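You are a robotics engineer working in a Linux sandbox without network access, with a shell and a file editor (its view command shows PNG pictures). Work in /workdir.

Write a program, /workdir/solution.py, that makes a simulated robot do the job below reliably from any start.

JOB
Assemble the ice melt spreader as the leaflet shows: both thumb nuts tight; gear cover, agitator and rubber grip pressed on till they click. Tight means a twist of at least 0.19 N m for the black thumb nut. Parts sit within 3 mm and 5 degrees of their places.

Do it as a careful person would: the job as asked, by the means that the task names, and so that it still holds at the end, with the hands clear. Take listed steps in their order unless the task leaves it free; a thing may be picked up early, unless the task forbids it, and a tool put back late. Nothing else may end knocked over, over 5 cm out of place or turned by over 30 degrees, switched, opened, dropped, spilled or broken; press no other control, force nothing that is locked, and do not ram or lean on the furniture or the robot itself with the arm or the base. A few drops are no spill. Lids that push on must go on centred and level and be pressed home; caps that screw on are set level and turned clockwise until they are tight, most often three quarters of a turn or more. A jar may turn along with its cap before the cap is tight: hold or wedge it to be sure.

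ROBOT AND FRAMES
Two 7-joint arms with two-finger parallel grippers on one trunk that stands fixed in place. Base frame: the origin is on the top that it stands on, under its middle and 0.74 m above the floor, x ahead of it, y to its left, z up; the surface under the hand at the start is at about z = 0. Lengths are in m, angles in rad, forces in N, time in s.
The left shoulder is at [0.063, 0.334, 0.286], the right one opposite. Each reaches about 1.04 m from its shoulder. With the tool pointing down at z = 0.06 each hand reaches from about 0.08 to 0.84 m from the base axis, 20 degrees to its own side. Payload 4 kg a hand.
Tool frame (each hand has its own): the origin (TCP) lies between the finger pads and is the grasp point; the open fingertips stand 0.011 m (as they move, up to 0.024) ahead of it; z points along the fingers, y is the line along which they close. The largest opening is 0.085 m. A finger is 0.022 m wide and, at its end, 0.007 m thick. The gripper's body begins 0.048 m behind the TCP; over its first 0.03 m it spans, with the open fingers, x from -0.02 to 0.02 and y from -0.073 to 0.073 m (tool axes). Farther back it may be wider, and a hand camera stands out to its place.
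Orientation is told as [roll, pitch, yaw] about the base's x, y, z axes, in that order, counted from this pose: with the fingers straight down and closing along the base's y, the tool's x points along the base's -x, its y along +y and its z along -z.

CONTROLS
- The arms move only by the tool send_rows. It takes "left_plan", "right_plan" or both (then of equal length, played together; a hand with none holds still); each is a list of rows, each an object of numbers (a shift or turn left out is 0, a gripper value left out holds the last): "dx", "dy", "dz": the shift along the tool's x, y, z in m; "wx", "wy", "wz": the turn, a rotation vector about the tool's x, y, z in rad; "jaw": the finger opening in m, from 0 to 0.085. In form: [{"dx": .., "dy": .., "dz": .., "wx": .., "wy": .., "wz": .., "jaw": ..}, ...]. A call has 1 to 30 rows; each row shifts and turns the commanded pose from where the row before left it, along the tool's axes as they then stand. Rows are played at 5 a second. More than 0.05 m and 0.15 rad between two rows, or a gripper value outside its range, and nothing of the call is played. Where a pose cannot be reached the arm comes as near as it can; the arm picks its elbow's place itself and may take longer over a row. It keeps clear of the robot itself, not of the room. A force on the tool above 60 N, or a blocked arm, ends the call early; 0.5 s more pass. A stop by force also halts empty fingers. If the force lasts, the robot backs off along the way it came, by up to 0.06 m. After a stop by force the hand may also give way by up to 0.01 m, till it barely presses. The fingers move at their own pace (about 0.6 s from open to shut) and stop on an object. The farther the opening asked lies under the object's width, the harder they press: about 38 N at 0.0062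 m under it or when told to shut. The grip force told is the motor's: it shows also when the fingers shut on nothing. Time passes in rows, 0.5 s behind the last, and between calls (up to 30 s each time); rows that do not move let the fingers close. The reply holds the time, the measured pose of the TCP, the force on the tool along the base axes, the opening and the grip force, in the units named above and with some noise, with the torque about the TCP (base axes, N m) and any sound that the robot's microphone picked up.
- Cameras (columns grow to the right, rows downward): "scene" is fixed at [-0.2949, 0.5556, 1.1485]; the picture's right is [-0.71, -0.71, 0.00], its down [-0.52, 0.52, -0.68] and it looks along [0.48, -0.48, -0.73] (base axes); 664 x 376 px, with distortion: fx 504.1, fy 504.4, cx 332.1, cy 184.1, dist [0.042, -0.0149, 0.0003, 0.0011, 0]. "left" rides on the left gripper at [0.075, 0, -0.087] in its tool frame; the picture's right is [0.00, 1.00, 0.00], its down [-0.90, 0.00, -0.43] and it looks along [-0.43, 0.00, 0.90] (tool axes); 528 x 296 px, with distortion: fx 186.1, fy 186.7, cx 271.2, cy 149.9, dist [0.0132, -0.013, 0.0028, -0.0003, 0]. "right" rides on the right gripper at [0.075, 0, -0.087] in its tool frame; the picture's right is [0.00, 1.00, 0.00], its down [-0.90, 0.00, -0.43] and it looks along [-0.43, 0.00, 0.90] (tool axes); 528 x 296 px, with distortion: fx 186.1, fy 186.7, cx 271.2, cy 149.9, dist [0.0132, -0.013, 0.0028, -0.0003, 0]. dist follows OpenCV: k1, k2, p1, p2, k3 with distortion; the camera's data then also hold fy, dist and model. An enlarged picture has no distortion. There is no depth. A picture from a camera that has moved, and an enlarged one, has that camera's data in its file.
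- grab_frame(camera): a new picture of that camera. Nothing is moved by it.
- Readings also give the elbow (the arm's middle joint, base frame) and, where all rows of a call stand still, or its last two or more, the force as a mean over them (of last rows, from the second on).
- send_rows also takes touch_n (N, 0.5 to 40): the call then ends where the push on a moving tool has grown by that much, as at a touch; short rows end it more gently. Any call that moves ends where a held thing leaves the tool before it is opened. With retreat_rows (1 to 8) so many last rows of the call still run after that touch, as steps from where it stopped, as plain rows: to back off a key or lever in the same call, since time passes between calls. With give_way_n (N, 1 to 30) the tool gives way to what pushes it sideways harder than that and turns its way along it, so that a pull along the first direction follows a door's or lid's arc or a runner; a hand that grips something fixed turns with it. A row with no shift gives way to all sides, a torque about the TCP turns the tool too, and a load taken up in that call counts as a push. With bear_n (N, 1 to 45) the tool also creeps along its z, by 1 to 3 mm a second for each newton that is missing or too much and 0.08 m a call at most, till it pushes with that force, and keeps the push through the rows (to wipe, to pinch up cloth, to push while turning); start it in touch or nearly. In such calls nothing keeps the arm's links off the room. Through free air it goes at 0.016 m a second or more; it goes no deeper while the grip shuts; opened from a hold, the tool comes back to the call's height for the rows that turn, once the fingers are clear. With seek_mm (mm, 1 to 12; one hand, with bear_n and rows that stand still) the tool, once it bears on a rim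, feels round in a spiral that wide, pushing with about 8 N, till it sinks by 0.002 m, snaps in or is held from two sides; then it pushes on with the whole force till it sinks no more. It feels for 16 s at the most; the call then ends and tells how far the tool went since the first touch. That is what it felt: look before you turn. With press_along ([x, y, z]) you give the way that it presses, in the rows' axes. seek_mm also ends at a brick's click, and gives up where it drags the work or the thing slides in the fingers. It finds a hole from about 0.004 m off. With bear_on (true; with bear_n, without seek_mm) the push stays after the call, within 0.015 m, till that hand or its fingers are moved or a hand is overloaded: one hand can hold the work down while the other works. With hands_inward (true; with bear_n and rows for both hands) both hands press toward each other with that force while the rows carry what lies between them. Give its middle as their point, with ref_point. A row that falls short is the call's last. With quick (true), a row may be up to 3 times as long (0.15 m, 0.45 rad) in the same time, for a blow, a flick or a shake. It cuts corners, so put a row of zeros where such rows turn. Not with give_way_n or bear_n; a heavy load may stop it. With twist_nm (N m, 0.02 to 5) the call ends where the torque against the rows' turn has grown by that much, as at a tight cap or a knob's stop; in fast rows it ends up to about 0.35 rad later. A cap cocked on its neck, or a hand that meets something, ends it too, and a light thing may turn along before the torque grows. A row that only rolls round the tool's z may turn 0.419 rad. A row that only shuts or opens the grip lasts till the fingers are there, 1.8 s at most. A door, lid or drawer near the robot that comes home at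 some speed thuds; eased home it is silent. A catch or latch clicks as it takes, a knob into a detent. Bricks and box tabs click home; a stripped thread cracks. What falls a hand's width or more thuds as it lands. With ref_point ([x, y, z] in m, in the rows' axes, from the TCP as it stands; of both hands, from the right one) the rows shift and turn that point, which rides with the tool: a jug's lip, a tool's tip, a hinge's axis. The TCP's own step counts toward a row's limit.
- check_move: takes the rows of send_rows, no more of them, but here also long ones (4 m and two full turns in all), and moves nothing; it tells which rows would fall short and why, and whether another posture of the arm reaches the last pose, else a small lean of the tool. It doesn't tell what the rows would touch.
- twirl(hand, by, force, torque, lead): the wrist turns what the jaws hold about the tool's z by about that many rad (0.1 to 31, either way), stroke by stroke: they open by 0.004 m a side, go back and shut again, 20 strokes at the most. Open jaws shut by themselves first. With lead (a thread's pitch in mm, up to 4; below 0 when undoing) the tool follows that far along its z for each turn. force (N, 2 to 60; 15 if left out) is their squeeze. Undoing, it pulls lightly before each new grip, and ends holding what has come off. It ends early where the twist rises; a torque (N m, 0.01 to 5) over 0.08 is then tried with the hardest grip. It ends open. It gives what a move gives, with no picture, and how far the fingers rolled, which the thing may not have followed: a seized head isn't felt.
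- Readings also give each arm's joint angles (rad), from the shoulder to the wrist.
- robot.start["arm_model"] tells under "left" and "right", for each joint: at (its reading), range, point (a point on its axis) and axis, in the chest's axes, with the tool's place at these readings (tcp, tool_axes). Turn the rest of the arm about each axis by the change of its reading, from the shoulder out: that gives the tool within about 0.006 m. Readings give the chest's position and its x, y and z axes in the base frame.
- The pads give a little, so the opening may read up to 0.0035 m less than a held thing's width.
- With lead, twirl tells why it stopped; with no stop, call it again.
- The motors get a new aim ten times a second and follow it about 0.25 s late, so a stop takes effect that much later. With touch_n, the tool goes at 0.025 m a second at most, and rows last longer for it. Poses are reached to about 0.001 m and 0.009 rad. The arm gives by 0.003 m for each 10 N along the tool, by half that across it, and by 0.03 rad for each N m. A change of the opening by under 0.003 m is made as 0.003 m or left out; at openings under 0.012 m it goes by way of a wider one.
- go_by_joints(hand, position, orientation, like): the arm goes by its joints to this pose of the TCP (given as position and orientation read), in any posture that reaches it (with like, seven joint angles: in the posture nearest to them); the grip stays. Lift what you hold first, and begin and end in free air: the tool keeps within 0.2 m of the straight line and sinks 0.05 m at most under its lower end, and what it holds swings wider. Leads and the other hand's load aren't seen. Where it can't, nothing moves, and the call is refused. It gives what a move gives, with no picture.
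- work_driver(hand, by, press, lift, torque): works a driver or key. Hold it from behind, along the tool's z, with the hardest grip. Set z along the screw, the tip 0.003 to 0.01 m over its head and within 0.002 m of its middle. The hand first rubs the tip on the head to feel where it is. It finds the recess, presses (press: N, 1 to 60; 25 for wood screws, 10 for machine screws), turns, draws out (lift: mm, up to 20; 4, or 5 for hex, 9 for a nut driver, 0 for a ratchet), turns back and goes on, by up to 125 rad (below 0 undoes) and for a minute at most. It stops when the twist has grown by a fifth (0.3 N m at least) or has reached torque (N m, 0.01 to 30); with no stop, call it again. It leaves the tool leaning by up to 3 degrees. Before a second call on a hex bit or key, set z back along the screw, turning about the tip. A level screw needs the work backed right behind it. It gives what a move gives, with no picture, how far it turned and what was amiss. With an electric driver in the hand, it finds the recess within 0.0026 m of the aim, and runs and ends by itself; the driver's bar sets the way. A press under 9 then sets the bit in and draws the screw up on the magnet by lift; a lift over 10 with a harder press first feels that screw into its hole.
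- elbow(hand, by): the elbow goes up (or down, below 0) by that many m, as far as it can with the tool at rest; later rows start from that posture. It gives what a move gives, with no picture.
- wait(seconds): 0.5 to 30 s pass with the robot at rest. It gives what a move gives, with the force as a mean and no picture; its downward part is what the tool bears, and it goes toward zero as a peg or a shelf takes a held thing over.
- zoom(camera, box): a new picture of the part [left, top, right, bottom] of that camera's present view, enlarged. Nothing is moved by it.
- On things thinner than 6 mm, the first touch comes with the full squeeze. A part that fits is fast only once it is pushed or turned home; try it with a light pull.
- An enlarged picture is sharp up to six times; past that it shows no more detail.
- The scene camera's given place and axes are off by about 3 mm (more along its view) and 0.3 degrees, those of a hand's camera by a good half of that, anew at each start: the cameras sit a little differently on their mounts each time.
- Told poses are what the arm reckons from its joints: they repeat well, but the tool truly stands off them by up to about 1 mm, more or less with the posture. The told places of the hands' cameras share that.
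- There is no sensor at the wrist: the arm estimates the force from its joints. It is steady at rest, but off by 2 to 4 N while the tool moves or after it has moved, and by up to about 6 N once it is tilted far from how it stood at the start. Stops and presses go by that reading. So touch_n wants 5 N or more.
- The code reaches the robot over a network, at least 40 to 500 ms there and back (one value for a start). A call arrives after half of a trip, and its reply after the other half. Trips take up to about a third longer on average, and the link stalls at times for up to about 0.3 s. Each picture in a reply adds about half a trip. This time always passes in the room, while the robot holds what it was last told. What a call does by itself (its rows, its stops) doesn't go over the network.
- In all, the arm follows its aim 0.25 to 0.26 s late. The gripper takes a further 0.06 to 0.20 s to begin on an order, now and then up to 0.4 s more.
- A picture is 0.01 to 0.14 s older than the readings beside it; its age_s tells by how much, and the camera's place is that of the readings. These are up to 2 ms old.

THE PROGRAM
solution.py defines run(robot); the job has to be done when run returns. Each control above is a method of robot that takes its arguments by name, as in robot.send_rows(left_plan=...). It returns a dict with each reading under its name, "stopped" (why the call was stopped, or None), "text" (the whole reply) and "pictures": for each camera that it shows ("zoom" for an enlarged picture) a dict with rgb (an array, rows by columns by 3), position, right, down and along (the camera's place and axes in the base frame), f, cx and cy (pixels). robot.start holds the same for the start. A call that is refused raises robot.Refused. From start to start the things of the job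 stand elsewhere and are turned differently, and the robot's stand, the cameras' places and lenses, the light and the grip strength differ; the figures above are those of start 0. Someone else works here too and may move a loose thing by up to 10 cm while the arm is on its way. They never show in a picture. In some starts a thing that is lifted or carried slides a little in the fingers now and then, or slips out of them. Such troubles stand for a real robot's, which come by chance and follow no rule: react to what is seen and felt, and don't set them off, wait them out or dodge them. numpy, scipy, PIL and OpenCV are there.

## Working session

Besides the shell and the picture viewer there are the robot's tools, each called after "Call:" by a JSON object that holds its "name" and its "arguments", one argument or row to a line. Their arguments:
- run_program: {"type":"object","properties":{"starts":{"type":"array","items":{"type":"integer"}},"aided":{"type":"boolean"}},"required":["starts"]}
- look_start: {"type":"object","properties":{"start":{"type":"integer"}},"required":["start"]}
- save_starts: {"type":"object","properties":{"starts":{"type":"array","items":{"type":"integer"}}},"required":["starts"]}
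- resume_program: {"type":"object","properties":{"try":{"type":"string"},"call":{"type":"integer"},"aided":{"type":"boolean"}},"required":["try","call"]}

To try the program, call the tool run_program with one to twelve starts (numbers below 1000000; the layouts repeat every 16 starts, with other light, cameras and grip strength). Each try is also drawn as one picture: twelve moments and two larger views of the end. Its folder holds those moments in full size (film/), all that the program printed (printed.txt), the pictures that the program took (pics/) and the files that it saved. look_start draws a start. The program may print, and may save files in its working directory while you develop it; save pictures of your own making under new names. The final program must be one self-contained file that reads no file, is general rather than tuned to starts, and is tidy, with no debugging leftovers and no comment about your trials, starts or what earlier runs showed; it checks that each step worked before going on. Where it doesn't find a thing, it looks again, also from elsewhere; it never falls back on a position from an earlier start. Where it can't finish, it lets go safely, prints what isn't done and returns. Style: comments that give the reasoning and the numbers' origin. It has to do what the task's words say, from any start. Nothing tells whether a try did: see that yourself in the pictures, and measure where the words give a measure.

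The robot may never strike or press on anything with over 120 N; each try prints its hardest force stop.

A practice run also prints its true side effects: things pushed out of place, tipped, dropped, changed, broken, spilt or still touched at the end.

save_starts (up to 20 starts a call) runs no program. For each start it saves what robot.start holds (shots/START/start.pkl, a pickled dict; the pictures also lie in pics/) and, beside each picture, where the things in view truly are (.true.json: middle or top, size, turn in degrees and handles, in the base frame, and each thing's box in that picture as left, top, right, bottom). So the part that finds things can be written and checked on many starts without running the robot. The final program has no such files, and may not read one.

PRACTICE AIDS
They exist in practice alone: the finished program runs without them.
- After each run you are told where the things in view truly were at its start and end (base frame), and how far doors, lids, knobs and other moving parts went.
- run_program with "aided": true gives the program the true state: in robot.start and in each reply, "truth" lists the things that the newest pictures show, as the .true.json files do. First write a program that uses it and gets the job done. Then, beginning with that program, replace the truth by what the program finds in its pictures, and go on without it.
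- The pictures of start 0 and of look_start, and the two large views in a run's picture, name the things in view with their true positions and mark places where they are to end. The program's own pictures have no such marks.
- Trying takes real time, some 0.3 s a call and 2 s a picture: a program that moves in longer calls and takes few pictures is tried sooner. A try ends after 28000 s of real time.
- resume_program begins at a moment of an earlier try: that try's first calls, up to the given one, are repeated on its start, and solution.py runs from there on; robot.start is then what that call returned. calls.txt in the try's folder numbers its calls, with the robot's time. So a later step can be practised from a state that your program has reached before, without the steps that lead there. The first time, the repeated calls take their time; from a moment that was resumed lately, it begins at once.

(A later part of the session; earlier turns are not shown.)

```bash
cd /workdir; wc -l src/*; cat src/a_geom.py src/b_parts.py
```

```text
   250 src/a_geom.py
   146 src/b_parts.py
   216 src/c_vision.py
   116 src/d_arm.py
   376 src/e_motion.py
   218 src/f_table.py
   228 src/g_search.py
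   125 src/h_plan.py
   493 src/i_steps.py
  2168 total
import collections
import contextlib
import copy
import functools
import itertools
import operator

import cv2
import numpy as np
from scipy.sparse.csgraph import dijkstra
from scipy.spatial.distance import cdist
from scipy.spatial.transform import Rotation

MM = 0.001
DEG = np.pi / 180
UP = np.array([0.0, 0.0, 1.0])
FIRST = operator.itemgetter(0)


# ---------------------------------------------------------------- poses
# A pose is a 4 x 4 matrix; lengths are in metres unless they are marked MM.

def pose(rotation=None, position=(0, 0, 0)):
    T = np.eye(4)
    if rotation is not None:
        T[:3, :3] = rotation
    T[:3, 3] = position
    return T


def shift(x=0.0, y=0.0, z=0.0):
    return pose(None, (x, y, z))


def turn(x=0.0, y=0.0, z=0.0):
    """The pose that turns by this rotation vector."""
    return pose(cv2.Rodrigues(np.array([x, y, z], float))[0])


def inv(T):
    return pose(T[:3, :3].T, -T[:3, :3].T @ T[:3, 3])


def apply(T, points):
    return np.asarray(points, float) @ T[:3, :3].T + T[:3, 3]


def rotvec(T):
    return Rotation.from_matrix(T[:3, :3]).as_rotvec()


def norm(v):
    return float(np.linalg.norm(v))


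def unit(v):
    return v / (np.linalg.norm(v, axis=-1, keepdims=True) + 1e-12)


def wrap(angle, period=2 * np.pi):
    return (angle + period / 2) % period - period / 2


def heading(T):
    """The direction of a pose's x axis, seen from above."""
    return float(np.arctan2(T[1, 0], T[0, 0]))


def lean(T):
    """The angle between a pose's z axis and the vertical."""
    return float(np.arccos(np.clip(T[2, 2], -1, 1)))


def upright(x, y, yaw=0.0, z=0.0):
    return shift(x, y, z) @ turn(z=yaw)


def nudge(T, twist, frame):
    """T, shifted along and turned about the axes of frame (three shifts, three turns)."""
    return frame @ shift(*twist[:3]) @ turn(*twist[3:]) @ inv(frame) @ T


def raised(T, height):
    return shift(z=height) @ T


def spun(T, angle, centre):
    """T, turned about the vertical through centre."""
    return nudge(T, (0, 0, 0, 0, 0, angle), shift(*centre))


def between(A, B, share):
    """The pose that lies this share of the way from A to B."""
    T = A @ turn(*(share * rotvec(inv(A) @ B)))
    T[:3, 3] = A[:3, 3] + share * (B[:3, 3] - A[:3, 3])
    return T


# ---------------------------------------------------------------- shapes

class Shape:
    """A rigid thing made of tubes along its z axis and of boxes, given in millimetres.

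    The solids tell what the thing hides and what it fills; the edges are what is looked for
    in pictures."""

    def __init__(self, spacing=2.0):
        self.spacing = spacing
        self.tubes = np.zeros((0, 6))       # x, y, z0, z1, outer radius, inner radius
        self.boxes = np.zeros((0, 2, 3))    # lower and upper corner
        self.points = np.zeros((0, 3))
        self.tangents = np.zeros((0, 3))
        self.rounds = []                    # round walls, whose outline depends on the viewpoint
        self.tags = []  # DEV

    def _edge(self, points, tangents):
        self.points = np.vstack([self.points, points * MM])
        self.tangents = np.vstack([self.tangents, unit(tangents)])

    def _along(self, length):
        count = max(2, int(length / self.spacing))
        return (np.arange(count) + 0.5) / count

    def line(self, a, b):
        a, b = np.array(a, float), np.array(b, float)
        share = self._along(norm(b - a))[:, None]
        self._edge(a + share * (b - a), np.tile(b - a, (len(share), 1)))
        self.tags += [('line', tuple(a), tuple(b))] * len(share)  # DEV
        return self

    def loop(self, x0, x1, y0, y1, z, trim=0.0):
        """A level rectangle of edges that leaves out its rounded corners."""
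        for y in (y0, y1):
            self.line((x0 + trim, y, z), (x1 - trim, y, z))
        for x in (x0, x1):
            self.line((x, y0 + trim, z), (x, y1 - trim, z))
        return self

    def ring(self, r, z, at=(0, 0)):
        a = 2 * np.pi * self._along(max(2 * np.pi * r, 20 * self.spacing))
        c, s = np.cos(a), np.sin(a)
        self._edge(np.c_[at[0] + r * c, at[1] + r * s, z + 0 * a], np.c_[-s, c, 0 * a])
        self.tags += [('ring', r, z, at)] * len(a)  # DEV
        return self

    def tube(self, r, z0, z1, at=(0, 0), hole=0.0, top=None, wall=True):
        """A cylinder or, with another radius at the top, a cone; a cone is filled with slices."""
        top = r if top is None else top
        levels = np.linspace(0, 1, 2 + int(abs(top - r) / 3))
        for lo, hi in zip(levels, levels[1:]):
            outer = r + (top - r) * (lo if top > r else hi)
            inner = hole and hole + outer - r
            row = [*at, z0 + lo * (z1 - z0), z0 + hi * (z1 - z0), outer, inner]
            self.tubes = np.vstack([self.tubes, np.array(row) * MM])
        if wall:
            self.rounds.append((np.array(at) * MM, z0 * MM, z1 * MM, r * MM, top * MM, self._along(z1 - z0)))
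        return self

    def box(self, x0, x1, y0, y1, z0, z1):
        corners = np.sort([[x0, y0, z0], [x1, y1, z1]], axis=0) * MM
        self.boxes = np.concatenate([self.boxes, corners[None]])
        return self

    def edges(self, eye):
        """Edge points and their directions for a viewer at eye, all in the shape's own frame."""
        points, tangents = [self.points], [self.tangents]
        self.last_tags = list(self.tags)  # DEV
        for at, z0, z1, r0, r1, share in self.rounds:
            d = eye[:2] - at
            reach = r0 + (r1 - r0) * (eye[2] - z0) / (z1 - z0)
            if abs(reach) > 0.95 * norm(d):
                continue
            for side in (-1, 1):
                a = np.arctan2(d[1], d[0]) + side * np.arccos(reach / norm(d))
                out = np.array([np.cos(a), np.sin(a)])
                lo, hi = np.r_[at + r0 * out, z0], np.r_[at + r1 * out, z1]
                points.append(lo + share[:, None] * (hi - lo))
                tangents.append(np.tile(unit(hi - lo), (len(share), 1)))
                self.last_tags += [('wall', round(r0 / MM, 2), round(z0 / MM, 1), round(z1 / MM, 1), tuple(np.round(at / MM, 1)))] * len(share)  # DEV
        return np.vstack(points), np.vstack(tangents)

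    def hides(self, points, eye, grow=-0.4 * MM):
        """Which lines of sight from points to eye pass through the solids, grown by so much."""
        p, d = points[:, None, :], (eye - points)[:, None, :] + 1e-12
        hidden = np.zeros(len(points), bool)
        if len(self.boxes):
            a, b = (self.boxes[:, 0] - grow - p) / d, (self.boxes[:, 1] + grow - p) / d
            enter, leave = np.minimum(a, b).max(2), np.maximum(a, b).min(2)
            hidden |= (np.maximum(enter, 0) < np.minimum(leave, 1)).any(1)
        if len(self.tubes):
            x, y, z0, z1, outer, inner = self.tubes.T
            a, b = (z0 - grow - p[..., 2]) / d[..., 2], (z1 + grow - p[..., 2]) / d[..., 2]
            enter, leave = np.maximum(np.minimum(a, b), 0), np.minimum(np.maximum(a, b), 1)
            px, py, dx, dy = p[..., 0] - x, p[..., 1] - y, d[..., 0], d[..., 1]

            def radius(t):
                return np.hypot(px + t * dx, py + t * dy)

            nearest = np.clip(-(px * dx + py * dy) / (dx * dx + dy * dy), enter, leave)
            farthest = np.maximum(radius(enter), radius(leave))
            hidden |= ((enter < leave) & (radius(nearest) < outer + grow)
                       & ((farthest > inner - grow) | (inner == 0))).any(1)
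        return hidden

    def distance(self, points):
        """How far points lie from the solids (zero inside them)."""
        p = points[:, None, :]
        best = np.full(len(points), np.inf)
        if len(self.boxes):
            out = np.maximum(np.maximum(self.boxes[:, 0] - p, p - self.boxes[:, 1]), 0)
            best = np.sqrt((out * out).sum(2).min(1))
        if len(self.tubes):
            x, y, z0, z1, outer, inner = self.tubes.T
            r = np.hypot(p[..., 0] - x, p[..., 1] - y)
            across = np.maximum(np.maximum(r - outer, inner - r), 0)
            along = np.maximum(np.maximum(z0 - p[..., 2], p[..., 2] - z1), 0)
            best = np.minimum(best, np.hypot(across, along).min(1))
        return best

    def outline(self):
        """Some points spread over the shape's outside."""
        corners = [list(itertools.product(*box.T)) for box in self.boxes]
        a = np.arange(12) * np.pi / 6
        rims = [np.c_[x + r * np.cos(a), y + r * np.sin(a), z + 0 * a]
                for x, y, z0, z1, r, _ in self.tubes for z in np.linspace(z0, z1, 2 + int((z1 - z0) / 0.02))]
        points = np.vstack(corners + rims)
        return points[np.unique(np.round(points / (8 * MM)), axis=0, return_index=True)[1]]


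class Group:
    """Several shapes that are treated as one, each at its pose, which may also flatten it."""

    def __init__(self, members):
        self.members = [(shape, T, np.linalg.inv(T)) for shape, T in members]

    def edges(self, eye):
        found = [(shape.edges(apply(back, eye)), T) for shape, T, back in self.members]
        return np.vstack([apply(T, p) for (p, _), T in found]), np.vstack([t @ T[:3, :3].T for (_, t), T in found])

    def hides(self, points, eye, grow=-0.4 * MM):
        hidden = np.zeros(len(points), bool)
        for shape, _, back in self.members:
            hidden[~hidden] = shape.hides(apply(back, points[~hidden]), apply(back, eye), grow)
        return hidden

    def distance(self, points):
        return np.min([shape.distance(apply(back, points)) for shape, _, back in self.members], axis=0)

    def outline(self):
        return np.vstack([apply(T, shape.outline()) for shape, T, _ in self.members])


# ---------------------------------------------------------------- the parts
# Sizes in millimetres, measured on the parts. The body's origin is on the table under the spindle's
# bushing; its x axis points to the crank. A part that stands has its origin at its foot.

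POSTS = [(-52, -40), (-52, 40), (52, -40), (52, 40)]
STUDS = [(-52, -40), (52, 40)]
GRIP_POST = (-104, 0)


def body_shape():
    s = Shape(2.5).box(-63, 71, -49, 49, 1, 21).box(-123, -63, -18, 18, 1, 21)
    for at in POSTS:
        s.tube(5.8, 50, 110, at).tube(6.5, 21, 50, at, wall=False).ring(5.8, 110, at)
        if at in STUDS:
            s.tube(4, 110, 121, at).ring(4, 120.8, at).ring(3.1, 122, at)
        else:
            s.tube(3.8, 110, 116.5, at).ring(3.8, 116.4, at)
    s.tube(8.8, 30, 109, GRIP_POST).ring(7, 111.3, GRIP_POST)
    # The gearbox's walls and the fork, each with a notch for the crank's axle.
    for y in (-1, 1):
        s.box(-26, 40, 27 * y, 31 * y, 21, 56).box(35.5, 40, 4.5 * y, 31 * y, 21, 56)
        s.box(65.3, 70.4, 4.5 * y, 10 * y, 21, 56).loop(65.3, 70.4, 4.6 * y, 10 * y, 56)
        s.line((35.4, 7 * y, 55.8), (35.4, 26 * y, 55.8)).line((39.8, 7 * y, 55.8), (39.8, 30 * y, 55.8))
        s.line((-22, 27 * y, 55.8), (35, 27 * y, 55.8)).line((-26, 31 * y, 55.4), (39, 31 * y, 55.4))
    s.box(-26, -22.5, -31, 31, 21, 56).box(35.5, 40, -5, 5, 21, 46).box(65.3, 70.4, -5, 5, 21, 46)
    s.line((-22.5, -26, 55.8), (-22.5, 26, 55.8)).line((-26.2, -30, 55.8), (-26.2, 30, 55.8))
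    return s.tube(7.8, 21, 35, hole=4.6, wall=False).ring(7.8, 35).ring(5.3, 35)


def spindle_shape(teeth=True):
    s = Shape(2.0).tube(3.95, 19, 114).tube(3.95, 0, 10).tube(10, 10, 19, wall=False).ring(3.9, 19.2)
    s.tube(3.95, 114, 117, top=2.8, wall=False).ring(4, 114).ring(2.8, 117)
    s.spacing = 0.8
    for a in np.arange(12) * np.pi / 6 if teeth else []:
        corners = apply(turn(z=a), [(9.9, -1.6, 19), (12.6, -0.75, 19), (12.6, 0.75, 19), (9.9, 1.6, 19)])
        for start, end in zip(corners, corners[1:]):
            s.line(start, end)
    return s


def crank_shape():
    """z runs along the axle from the gear's outer face, x along the arm to the knob."""
    s = Shape(1.5).tube(19, 0, 5.5, wall=False).tube(4, 5.5, 62)
    s.tube(6.9, 14, 19).ring(6.9, 14).ring(6.9, 19).tube(6.9, 26, 47).ring(6.7, 26).ring(6.7, 46.8)
    s.box(-5.5, 41, -5.4, 5.4, 62, 66).line((-5.5, -4, 63), (-5.5, 4, 63))
    for y, z in itertools.product((-5.3, 5.3), (62.4, 65.6)):
        s.line((-4, y, z), (28, y, z))
    return s.tube(7.6, 69, 88, (36, 0)).tube(7.6, 88, 91, (36, 0), top=5.6).ring(5.6, 91, (36, 0))


def cover_shape():
    """Its origin lies under the boss; the slot for the crank's axle is on +x."""
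    s = Shape(2.0).box(-29, 43.4, -34, 34, 24, 26).loop(-29, 43.4, -34, 34, 25.8, 2).loop(-29, 43.4, -34, 34, 0, 2)
    s.box(-29, -27, -34, 34, 0, 26).box(41.4, 43.4, -34, 34, 0, 26)
    s.box(-29, 43.4, 32, 34, 0, 26).box(-29, 43.4, -34, -32, 0, 26)
    for x, y in itertools.product((-28.8, 43.2), (-33.8, 33.8)):
        s.line((x, y, 1), (x, y, 25))
    return s.tube(10.9, 26, 36, hole=4.5).ring(10.8, 35.8).ring(4.8, 35.8)


def spinner_shape():
    s = Shape(2.0).tube(44, 0, 2.5, wall=False).ring(44, 2.3)
    s.tube(10, 2.5, 22, hole=4.3).ring(9.9, 21.8).ring(4.3, 22)
    s.box(-43.5, 43.5, -1, 1, 2, 10.5).box(-1, 1, -43.5, 43.5, 2, 10.5)
    for a, b in itertools.product((-1, 1), (-1, 1)):
        s.line((12 * a, b, 10.5), (43 * a, b, 10.5)).line((b, 12 * a, 10.5), (b, 43 * a, 10.5))
    return s


def deck_shape():
    s = Shape(2.5).box(-62, 62, -50, 50, 0, 4).loop(-62, 62, -50, 50, 3.8, 8)
    s.tube(28.5, 4, 17, hole=26).ring(28.6, 16.8).ring(26, 16.8).ring(4.8, 4.2)
    for at in POSTS:
        s.ring(4.55, 4.2, at)
    return s


def nut_shape():
    return Shape(1.0).tube(12.4, 0, 15, hole=4).ring(12.4, 14.8).ring(4.3, 15).ring(12.1, 0)


def flow_disc_shape():
    s = Shape(1.5).tube(25, 0, 3, wall=False).ring(25.1, 2.8).ring(4.85, 3, (0, 17)).ring(4.85, 3, (0, -17))
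    return s.tube(8.3, 3, 19, hole=4.3).ring(8.3, 18.8).ring(4.5, 19)


def agitator_shape():
    s = Shape(1.0).tube(8.4, 0, 18).ring(8.1, 17.7).ring(8.4, 0.3).box(-22, 22, -1.5, 1.5, 0.5, 7.2)
    for a, y, z in itertools.product((-1, 1), (-1.5, 1.5), (0.8, 7.1)):
        s.line((10 * a, y, z), (21.5 * a, y, z))
    return s


def grip_shape():
    """Its origin is the middle of the open end."""
    s = Shape(2.0).tube(14.7, 0, 86.2, hole=10).tube(14.3, 86.2, 89.5, top=11.6)
    return s.ring(14.4, 0).ring(10, 0).ring(14.3, 86.2).ring(11.6, 89.4)


def hopper_shape():
    s = Shape(3.0).tube(32, 0, 14, hole=29.3).tube(32, 14, 54.5, hole=29.3, top=62).tube(62, 54.5, 80, hole=59)
    return s.ring(61.9, 79.9).ring(58.9, 80).ring(58.6, 58.2).ring(53.8, 58).ring(32.1, 0).ring(29.4, 0)


def sieve_shape():
    s = Shape(3.0).tube(58, 0, 3, hole=53, wall=False).tube(8, 4, 24).ring(7.8, 23.8)
    for r in (58.1, 52.7, 42.9, 40.9, 31.9, 30, 20.8):
        s.ring(r, 3.6)
    for a, side in itertools.product(np.arange(12) * np.pi / 6, (-1, 1)):
        s.line(*apply(turn(z=a), [(22, side, 3.6), (52, side, 3.6)]))
    return s


def holder_shape():
    s = Shape(2.0).box(-28, 28, -28, 28, 0, 15).loop(-27.8, 27.8, -27.8, 27.8, 14.8, 2).loop(-28, 28, -28, 28, 0, 2)
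    for x, y in itertools.product((-27.8, 27.8), repeat=2):
        s.line((x, y, 1), (x, y, 14))
    return s


def rest_shape():
    """The crank's axle lies along x in the notches of the two uprights."""
    s = Shape(2.0).box(-27, 27, -26, 26, 0, 4).loop(-27, 27, -26, 26, 4, 1)
    for x, y in itertools.product((-9, 21.3), (-1, 1)):
        s.box(x - 2.3, x + 2.3, 5 * y, 16 * y, 4, 54).box(x - 2.3, x + 2.3, 0, 5 * y, 4, 46)
        s.loop(x - 2.3, x + 2.3, 5.5 * y, 16 * y, 54).line((x - 2.3, 16 * y, 6), (x - 2.3, 16 * y, 53))
        s.line((x + 2.3, 16 * y, 6), (x + 2.3, 16 * y, 53))
    return s


def leaflet_shape():
    """The leaflet's board leans back along +x; it is filled with steps that stay just behind its face."""
    s = Shape(12.0).line((-95, -210, 3), (-95, 210, 3)).line((48, -210, 264), (48, 210, 264))
    for x in np.arange(-92, 50, 10):
        s.box(x, 97, -208, 208, 0, (x + 95) * 1.8)
    return s.line((-95, -210, 3), (48, -210, 264)).line((-95, 210, 3), (48, 210, 264))


def trunk_shape():
    """The robot's middle post, in the base frame: a foot, a plate and a pole that leans backward."""
    s = Shape().tube(54, 0, 60).box(-110, 55, -26, 26, 60, 112)
    for z in range(100, 900, 50):
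        s.tube(28, z, z + 50, (-20 - 0.25 * (z - 75), 0))
    return s
```

```bash
cd /workdir; cat src/c_vision.py src/f_table.py
```

```text
# ---------------------------------------------------------------- fitting shapes to pictures

EDGE_FLOOR = 0.008      # tone step per pixel that the cameras' grain alone does not reach
SURE = 0.5              # share of its edges that a shape must show to count as seen; chance gives up to 0.4


class Camera:
    """A pinhole camera (x right, y down, z ahead) with the shapes that ride in front of it."""

    def __init__(self, T, f, centre, size, screens=()):
        self.pose, self.f, self.screens = T, float(f), list(screens)
        self.centre, self.size = np.array(centre, float), np.array(size)

    @property
    def eye(self):
        return self.pose[:3, 3]

    def project(self, points):
        local = (points - self.eye) @ self.pose[:3, :3]
        return self.centre + self.f * local[..., :2] / np.maximum(local[..., 2:], 1e-3)

    def pixel(self, point):
        """The width of a pixel at this point."""
        return max((point - self.eye) @ self.pose[:3, 2], 0.02) / self.f

    def on_level(self, pixels, z):
        """Where the rays through pixels meet the level z."""
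        rays = (np.atleast_2d(pixels) - self.centre) / self.f
        rays = np.c_[rays, np.ones(len(rays))] @ self.pose[:3, :3].T
        return self.eye + rays * (z - self.eye[2]) / np.minimum(rays[:, 2:], -1e-3)

    def inside(self, pixels, border=3):
        return ((pixels >= border) & (pixels <= self.size - 1 - border)).all(-1)

    def clear(self, points, others=()):
        """Which points lie in the picture with neither the robot nor other things before them."""
        seen = self.inside(self.project(points))
        for shape, T in [*self.screens, *others]:
            back = inv(T)
            seen[seen] = ~shape.hides(apply(back, points[seen]), apply(back, self.eye), 0.7 * MM)
        return seen

    def edges(self, shape, T, others=()):
        """The shape's visible edge points (own frame), their pixels and their normals in the picture."""
        eye = apply(inv(T), self.eye)
        points, tangents = shape.edges(eye)
        world = apply(T, points)
        pixels = self.project(world)
        run = self.project(apply(T, points + 0.1 * MM * tangents)) - pixels
        # An edge that runs along the line of sight has no direction in the picture.
        seen = np.linalg.norm(run, axis=1) > 0.25 * 0.1 * MM / self.pixel(T[:3, 3])
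        seen &= self.clear(world, others)
        seen[seen] = ~shape.hides(points[seen], eye)
        self.last_tags = [t for t, s in zip(getattr(shape, 'last_tags', []), seen) if s]  # DEV
        run = unit(run[seen])
        return points[seen], pixels[seen], np.c_[-run[:, 1], run[:, 0]]


class View(Camera):
    """One picture without distortion, taken from the pose T or else from where the robot tells."""

    def __init__(self, picture, T=None, screens=()):
        if T is None:
            axes = np.array([picture['right'], picture['down'], picture['along']], float).T
            T = pose(Rotation.from_matrix(axes).as_matrix(), picture['position'])
        self.rgb = np.ascontiguousarray(picture['rgb'])
        # cx and cy count from a pixel's corner, OpenCV from its middle.
        cx, cy, f = picture['cx'] - 0.5, picture['cy'] - 0.5, picture['f']
        super().__init__(T, f, (cx, cy), self.rgb.shape[1::-1], screens)
        if 'dist' in picture:
            own, plain = (np.array([[f, 0, cx], [0, fy, cy], [0, 0, 1.0]]) for fy in (picture.get('fy', f), f))
            maps = cv2.initUndistortRectifyMap(own, np.array(picture['dist'], float), None, plain,
                                               self.rgb.shape[1::-1], cv2.CV_32FC1)
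            self.rgb = cv2.remap(self.rgb, *maps, cv2.INTER_LINEAR, borderMode=cv2.BORDER_REPLICATE)
        # The square root gives edges on black parts a fair weight beside those on bright ones.
        self.tone = cv2.GaussianBlur(np.sqrt(self.rgb.astype(np.float32) / 255), (0, 0), 0.8)
        self._slopes = {}

    def bare(self):
        """The same picture for finding the part in the hand, which then is no screen."""
        view = copy.copy(self)
        view.screens = self.screens[:1]
        return view

    def slopes(self, blur):
        """For eight directions, how much each pixel looks like an edge (0 to 1), spread by blur pixels."""
        blur = round(2 ** (round(2 * np.log2(max(blur, 0.7))) / 2), 2)
        if blur not in self._slopes:
            gx, gy = (cv2.Sobel(self.tone, -1, *order, scale=1 / 8) for order in ((1, 0), (0, 1)))
            maps = []
            for a in np.arange(8) * np.pi / 8:
                across = np.linalg.norm(gx * np.cos(a) + gy * np.sin(a), axis=2)
                lengthwise = np.linalg.norm(gy * np.cos(a) - gx * np.sin(a), axis=2)
                strength = np.maximum(across - 1.5 * lengthwise, 0).astype(np.float32)
                strength = strength / (strength + 2 * EDGE_FLOOR)
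                maps.append(np.pad(cv2.GaussianBlur(strength, (0, 0), blur)[1:-1, 1:-1], 1))
            self._slopes[blur] = np.array(maps)
        return self._slopes[blur]

    def nearest_edges(self, pixels, normals, reach):
        """Along each normal: the offset in pixels of the likeliest edge within reach, and its strength."""
        steps = np.arange(-np.ceil(2 * reach) - 2, np.ceil(2 * reach) + 3) / 2
        profile = 0
        for side in (-1.5, 0, 1.5):
            at = (pixels + side * normals[:, ::-1] * (1, -1))[:, None] + steps[:, None] * normals[:, None]
            profile = profile + cv2.remap(self.tone, at.astype(np.float32), None, cv2.INTER_LINEAR,
                                          borderMode=cv2.BORDER_REPLICATE) / 3
        slope = np.linalg.norm(profile[:, 2:] - profile[:, :-2], axis=2)
        before, here, after = slope[:, :-2], slope[:, 1:-1], slope[:, 2:]
        steps = steps[2:-2]
        merit = (here >= before) * (here > after) * here / (here + 3 * EDGE_FLOOR)
        merit = merit * np.exp(-(steps / reach) ** 2)
        best = np.arange(len(pixels)), merit.argmax(1)
        bend = np.minimum(before[best] - 2 * here[best] + after[best], -1e-6)
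        offset = steps[best[1]] + np.clip(0.25 * (before[best] - after[best]) / bend, -0.25, 0.25)
        return offset, here[best] * (merit[best] > 0)


def twist_rows(view, world, normals, frame):
    """How far each point moves along its normal in the picture for a small twist about frame."""
    local = (world - view.eye) @ view.pose[:3, :3]
    pull = np.c_[normals, -(normals * local[:, :2]).sum(1) / local[:, 2]] * view.f / local[:, 2:]
    pull = pull @ view.pose[:3, :3].T
    return np.c_[pull @ frame[:3, :3], np.cross(world - frame[:3, 3], pull) @ frame[:3, :3]]


def matches(view, shape, T, reach, others=()):
    """Edge points (base frame), normals, offsets to the edges found and weights, within reach metres."""
    points, pixels, normals = view.edges(shape, T, others)
    if len(points) == 0:
        return points, normals, np.zeros(0), np.zeros(0)
    reach = max(reach / view.pixel(T[:3, 3]), 1.5)
    offset, strength = view.nearest_edges(pixels, normals, reach)
    weight = (strength > EDGE_FLOOR) * strength / (strength + 3 * EDGE_FLOOR) / (1 + (2.5 * offset / reach) ** 2)
    return apply(T, points), normals, offset, weight


def trust(view, weight, T, reach):
    """Weights for a fit. Neighbouring edge points share their errors (bevels, shading), so a whole
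    picture counts as some 25 measurements of 0.2 mm each, and as less while the match is rough."""
    return weight * 25 / (weight.sum() + 25) * (view.pixel(T[:3, 3]) / max(0.2 * MM, reach / 8)) ** 2


def refine(views, shape, T, freedom, frame=None, others=(), reach=2 * MM):
    """The pose near T at which the shape's edges lie on those in the views.

    freedom tells how far the thing may be off in each of the six ways of frame (by default the
    base axes, set at the thing); 0 locks a way."""
    frame = shift(*T[:3, 3]) if frame is None else frame
    freedom = np.array(freedom, float)
    twist, start = np.zeros(6), T
    for step in np.geomspace(reach, min(reach, 0.6 * MM), 6).tolist() + [min(reach, 0.6 * MM)] * 2:
        lhs, rhs = np.eye(6), -twist
        for view in views:
            world, normals, offset, weight = matches(view, shape, T, step, others)
            rows = twist_rows(view, world, normals, frame) * freedom
            weight = trust(view, weight, T, step)
            lhs = lhs + rows.T @ (rows * weight[:, None])
            rhs = rhs + rows.T @ (offset * weight)
        twist = twist + np.linalg.solve(lhs, rhs)
        T = nudge(start, twist * freedom, frame)
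    return T


def support(views, shape, T, others=()):
    """The share of the shape's visible edge points that have an edge right on them, and their number."""
    good = total = 0
    for view in views:
        _, _, offset, weight = matches(view, shape, T, 1.0 * MM, others)
        good += np.sum((weight > 0) & (np.abs(offset) < max(1.0, 0.5 * MM / view.pixel(T[:3, 3]))))
        total += len(offset)
    return good / max(total, 1), total


def sweep(views, shape, guesses, shifts, step, others=(), keep=3):
    """The best few poses, with their scores, among all guesses tried with all shifts (spaced by step)."""
    found = []
    for T in guesses:
        score, count = np.zeros(len(shifts)), 0
        for view in views:
            points, _, normals = view.edges(shape, T, others)
            few = slice(None, None, 1 + len(points) // 250)
            points, normals = apply(T, points[few]), normals[few]
            way = np.round(np.arctan2(normals[:, 1], normals[:, 0]) / (np.pi / 8)).astype(int) % 8
            pixels = np.round(view.project(points[None] + shifts[:, None])).astype(int)
            pixels = np.clip(pixels, 0, view.size - 1)
            score += view.slopes(0.5 * step / view.pixel(T[:3, 3]))[way, pixels[..., 1], pixels[..., 0]].sum(1)
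            count += len(points)
        found.append((score.max() / (count + 20), shift(*shifts[score.argmax()]) @ T))
    return sorted(found, key=FIRST, reverse=True)[:keep]


def best_fit(views, shape, guesses, freedom, frame, others, reach=2 * MM):
    """The best of the guesses once refined, as (share of edges seen, pose). frame gives a pose's pivot."""
    found = []
    for guess in guesses:
        T = refine(views, shape, guess, freedom, frame(guess), others, reach)
        share, count = support(views, shape, T, others)
        found.append((share * count / (count + 5), T))
    return max(found, key=FIRST)


def locate(views, shape, T, freedom, frame, radius, spins=(0.0,), others=()):
    """The best fit within radius of T, turned by about one of the spins."""
    step = max(radius / 8, 1.5 * MM)
    found = sweep(views, shape, [spun(T, angle, frame(T)[:3, 3]) for angle in spins], grid(radius, step), step, others, 2)
    return best_fit(views, shape, [T] + [guess for _, guess in found], freedom, frame, others, max(step, 2 * MM))


def grid(radius, step, axes=np.eye(3)[:2]):
    """Shifts along the axes, spaced by step, within radius."""
    ticks = np.arange(-int(radius / step), int(radius / step) + 1) * step
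    shifts = np.array(list(itertools.product(ticks, repeat=len(axes)))) @ np.array(axes)
    return shifts[np.linalg.norm(shifts, axis=1) <= radius * 1.001]


# ---------------------------------------------------------------- how each part is taken

PAD = 11 * MM       # half the width of a finger


class Grasp(collections.namedtuple('Grasp', 'pose width cost fits')):
    """The tool's pose in the part's frame, the width between the fingers, how poor a choice it is,
    and whether the part can be put in with it or only carried."""

    @property
    def opening(self):
        return min(self.width + 18 * MM, WIDE)


def pinch(tilt, width, tips):
    """The tool's pose on a vertical hub at the origin, leaning by tilt degrees about the line along
    which the fingers close, with their lowest corner at the height tips (mm)."""
    T = turn(y=tilt * DEG) @ DOWN
    tip, side = fingertip(width), -np.sign(T[2, 0])
    contact, corner = apply(T, [(side * PAD * abs(np.sin(tilt * DEG)), 0, tip - 5 * MM), (side * PAD, 0, tip)])
    return shift(-contact[0], 0, tips * MM - corner[2]) @ T


def crosswise(tilt, side, width, depth, along, corner=0):
    """The tool's pose across a part that lies with its x axis down. The fingers lean by tilt degrees
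    toward the part's -z end and reach depth mm below its axis; their ends lie at z = along mm, or with
    corner = -1 the corner nearer that end does."""
    T = turn(y=(90 + tilt) * DEG) @ turn(z=np.pi * (side < 0))
    ends = apply(T, [(side * PAD, 0, fingertip(width)), (-side * PAD, 0, fingertip(width))])
    at = ends[0] if corner else (ends[:, 0].max(), 0, ends[ends[:, 0].argmax(), 2] if abs(tilt) > 20 else ends[:, 2].mean())
    return shift(*(np.array([depth, 0, along]) * MM - at)) @ T


class Loose(Thing):
    """A thing that stands loose on the table. It has this colour, and it looks the same again after a
    turn by period degrees (0: after any turn)."""

    # How far a fit may move it from the guess: it stands level, on a table known to a millimetre.
    freedom = (3 * MM, 3 * MM, 0.7 * MM, 0.004, 0.004, 0.1)
    plain = 0.72        # the share of its edges that tells it from anything else on the table

    def __init__(self, name, shape, colour, period):
        super().__init__(name, shape)
        self.colour, self.period, self.lost = colour, period * DEG, True
        self.mark = self.outline        # the points that enclose what has its colour

    def lose(self, T=None):
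        """It has to be looked for anew. Its last pose, or T, tells where to begin."""
        self.lost, self.pose = True, self.pose if T is None else T

    def rests(self):
        """The ways in which it may lie on the table, as poses at the origin."""
        return [np.eye(4)]

    def spins(self, rest):
        """Headings to try for it, so close that none of its points moves by over 8 mm between two."""
        period = self.period if lean(rest) < 0.1 else 2 * np.pi
        return np.linspace(0, period, 1 + int(period / min(8 * MM / self.radius, 15 * DEG)), endpoint=False)

    def fit_frame(self, T):
        return shift(*self.centre(T))


class Body(Loose):
    pushed = False

    def grasps(self):
        """It can be pushed over the table by the gearbox's flat sides."""
        return [Grasp(shift(x * MM) @ turn(z=yaw) @ pinch(tilt, 68 * MM, 38), 68 * MM, abs(tilt) / 15 + abs(x) / 20, False)
                for x in (-6, 0, 6) for yaw in (0, np.pi) for tilt in (0, 12, -12, 24, -24)]


class Part(Loose):
    """A part that stands on the table and is taken from above by a round hub.

    seat is its pose in the body's frame. width is the hub's, tips the fingertips' height on the part,
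    and guides the heights above its seat at which it meets a shaft, post or rim (all in millimetres)."""

    stands = True
    tilts = (0, 15, -15, 30, -30, 45, -45)

    def __init__(self, name, shape, colour, period, seat, width, tips, guides, clicks=False, on_spindle=False):
        super().__init__(name, shape, colour, period)
        self.seat, self.clicks, self.on_spindle = seat, clicks, on_spindle
        self.width, self.tips, self.guides = width * MM, tips, np.array(guides) * MM
        self.fitted = None      # its pose in the body's frame once it is in
        self.clicked = False

    def is_on(self):
        """Whether it is so far on that it is only to be set right, since pulling might lift the body."""
        height = np.inf if self.fitted is None else self.fitted[2, 3] - self.seat[2, 3]
        return self.clicked or height < (self.guides[-1] - 1.5 * MM if self.clicks else 5 * MM)

    def usable(self, hold):
        """Whether it can be put in while it has this pose in the tool frame."""
        return True

    def grasps(self):
        return [Grasp(turn(z=yaw) @ pinch(tilt, self.width, self.tips), self.width, abs(tilt) / 15, True)
                for tilt in self.tilts for yaw in np.arange(24) * 15 * DEG]

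    def seats(self):
        """The poses in the body's frame that all count as its seat."""
        return [self.seat @ turn(z=a) for a in np.arange(0, 2 * np.pi - 1e-6, self.period or 15 * DEG)]

    def lying(self, T):
        """Its pose when it rests on the bare table, at the place and heading of T."""
        return upright(*T[:2, 3], heading(T))

    def squeezed(self, direction, width):
        """Its shape between fingers that close along this direction and stand so far apart."""
        return self.shape


class Cover(Part):
    """Its boss twists in the fingers at the first touch, and the skirt fits within a degree only. So it
    is taken across its flat sides, by a hand that leans out of the spindle's way."""

    def grasps(self):
        sides = [Grasp(shift(x * MM) @ turn(z=yaw) @ pinch(tilt, 68 * MM, 9), 68 * MM, abs(x - 5) / 15 + abs(tilt) / 40, True)
                 for x in (-9, -3, 3, 9, 15, 21) for yaw in (0, np.pi) for tilt in (12, -12, 20, -20, 28, -28, 36, -36)]
        return sides + [grasp._replace(cost=grasp.cost + 5) for grasp in super().grasps()]


class Nut(Part):
    """The wrist can turn it only if the fingers stand along its axis."""

    plain = 0.62        # its knurled rim is no clean edge

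    def grasps(self):
        return [grasp._replace(fits=grasp.cost == 0) for grasp in super().grasps()]

    def is_on(self):
        return self.fitted is not None and self.fitted[2, 3] - self.seat[2, 3] < self.guides[0] + 2 * MM

    def usable(self, hold):
        return lean(hold @ DOWN) < 4 * DEG and norm(hold[:2, 3]) < 2.5 * MM


class Hopper(Part):
    """It is wider than the jaws open, so they pinch the wall of its rim."""

    def grasps(self):
        return [Grasp(turn(z=yaw) @ shift(y=side * 60.5 * MM) @ pinch(tilt, self.width, self.tips), self.width, abs(tilt) / 15, True)
                for tilt in self.tilts[:5] for side in (-1, 1) for yaw in np.arange(24) * 15 * DEG]


class Crank(Part):
    """It is taken by the flat sides of its arm: anywhere else the hand would meet the body's posts."""

    freedom = (3 * MM, 3 * MM, 1.5 * MM, 0.05, 0.05, 0.1)
    stands = False

    def __init__(self, *arguments):
        super().__init__(*arguments)
        self.mark = self.outline[self.outline[:, 2] > 68 * MM]      # only its knob is red

    def rests(self):
        return [self.lying(turn(y=90 * DEG)), shift(z=50 * MM) @ turn(y=90 * DEG)]

    def lying(self, T):
        """Out of its rest it lies on its gear and its knob, and its axle rises by 21 degrees."""
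        return upright(*T[:2, 3], np.arctan2(T[1, 2], T[0, 2]), 18.5 * MM) @ turn(y=69 * DEG)

    def grasps(self):
        # With side 1 the camera looks down on the gear. The pad's corner stays 3 mm off the fork.
        found = [Grasp(crosswise(tilt, side, self.width, 14, 58.5, -1), self.width, abs(tilt - 20) / 15 + 1.5 * (side < 0), True)
                 for tilt in (0, 10, 20, 30, 40) for side in (1, -1)]
        # Just to move it, the round sleeve on its axle allows the hand to lean any way.
        return found + [Grasp(turn(z=roll * DEG) @ crosswise(tilt, side, self.width, 10, 37), self.width,
                              1 + abs(tilt - 20) / 20 + abs(roll) / 20, False)
                        for tilt in (-25, -10, 5, 20, 35, 50) for side in (1, -1) for roll in (0, -18, 18, -35, 35)]


class Grip(Part):
    """It lies on its side (its x axis down) and has to stand, so the tool leans halfway at both ends."""

    freedom = (3 * MM, 3 * MM, 0.7 * MM, 0.01, 0.01, 0.1)
    stands = False

    def rests(self):
        return [self.lying(turn(y=90 * DEG))]

    def lying(self, T):
        return upright(*T[:2, 3], np.arctan2(T[1, 2], T[0, 2]), 14.5 * MM) @ turn(y=90 * DEG)

    def squeezed(self, direction, width):
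        """The hollow rubber goes oval over its whole length."""
        return Group([(self.shape, pose(np.eye(3) - (1 - width / (29.4 * MM)) * np.outer(direction, direction)))])

    def grasps(self):
        return [Grasp(turn(z=roll * DEG) @ crosswise(tilt, side, self.width, 5.5 if roll else 11.5, along), self.width,
                      abs(tilt - 45) / 20 + (60 - along) / 30 + abs(roll) / 15 + 0.5 * (side < 0), tilt > 20 and along > 40)
                for tilt in (45, 35, 55, 25, 10, -10, -30) for along in (60, 45, 28) for side in (1, -1)
                for roll in (0, -15, 15)]


def part_list():
    """The parts in the leaflet's order."""

    def at(z, xy=(0, 0)):
        return shift(xy[0] * MM, xy[1] * MM, z * MM)

    return [
        Part('gear spindle', spindle_shape(), 'plain', 30, at(25.2), 8, 92, [9.8]),
        Crank('gear crank', crank_shape(), 'red', 360, at(50, (15.25, 0)) @ turn(y=90 * DEG), 14.5, 0, [8]),
        Cover('gear cover', cover_shape(), 'plain', 360, at(50), 22, 27.8, [68.5, 6], clicks=True, on_spindle=True),
        Part('spinner disc', spinner_shape(), 'orange', 90, at(86), 20, 12.5, [56.5], on_spindle=True),
        Part('hopper deck', deck_shape(), 'plain', 180, at(110), 57, 6.5, [32, 12], on_spindle=True),
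        *[Nut('black thumb nut', nut_shape(), 'plain', 0, at(114, stud), 25, 3, [8]) for stud in STUDS],
        Part('flow disc', flow_disc_shape(), 'yellow', 180, at(114), 16.6, 8, [28], on_spindle=True),
        Part('agitator', agitator_shape(), 'red', 180, at(133), 16.8, 9, [9], clicks=True, on_spindle=True),
        Grip('rubber grip', grip_shape(), 'plain', 0, at(28, GRIP_POST), 28, 0, [83], clicks=True),
        Hopper('hopper', hopper_shape(), 'blue', 0, at(114), 3, 65, [13]),
        Part('lump sieve', sieve_shape(), 'mesh', 30, at(172), 16, 9, [22]),
    ]
```

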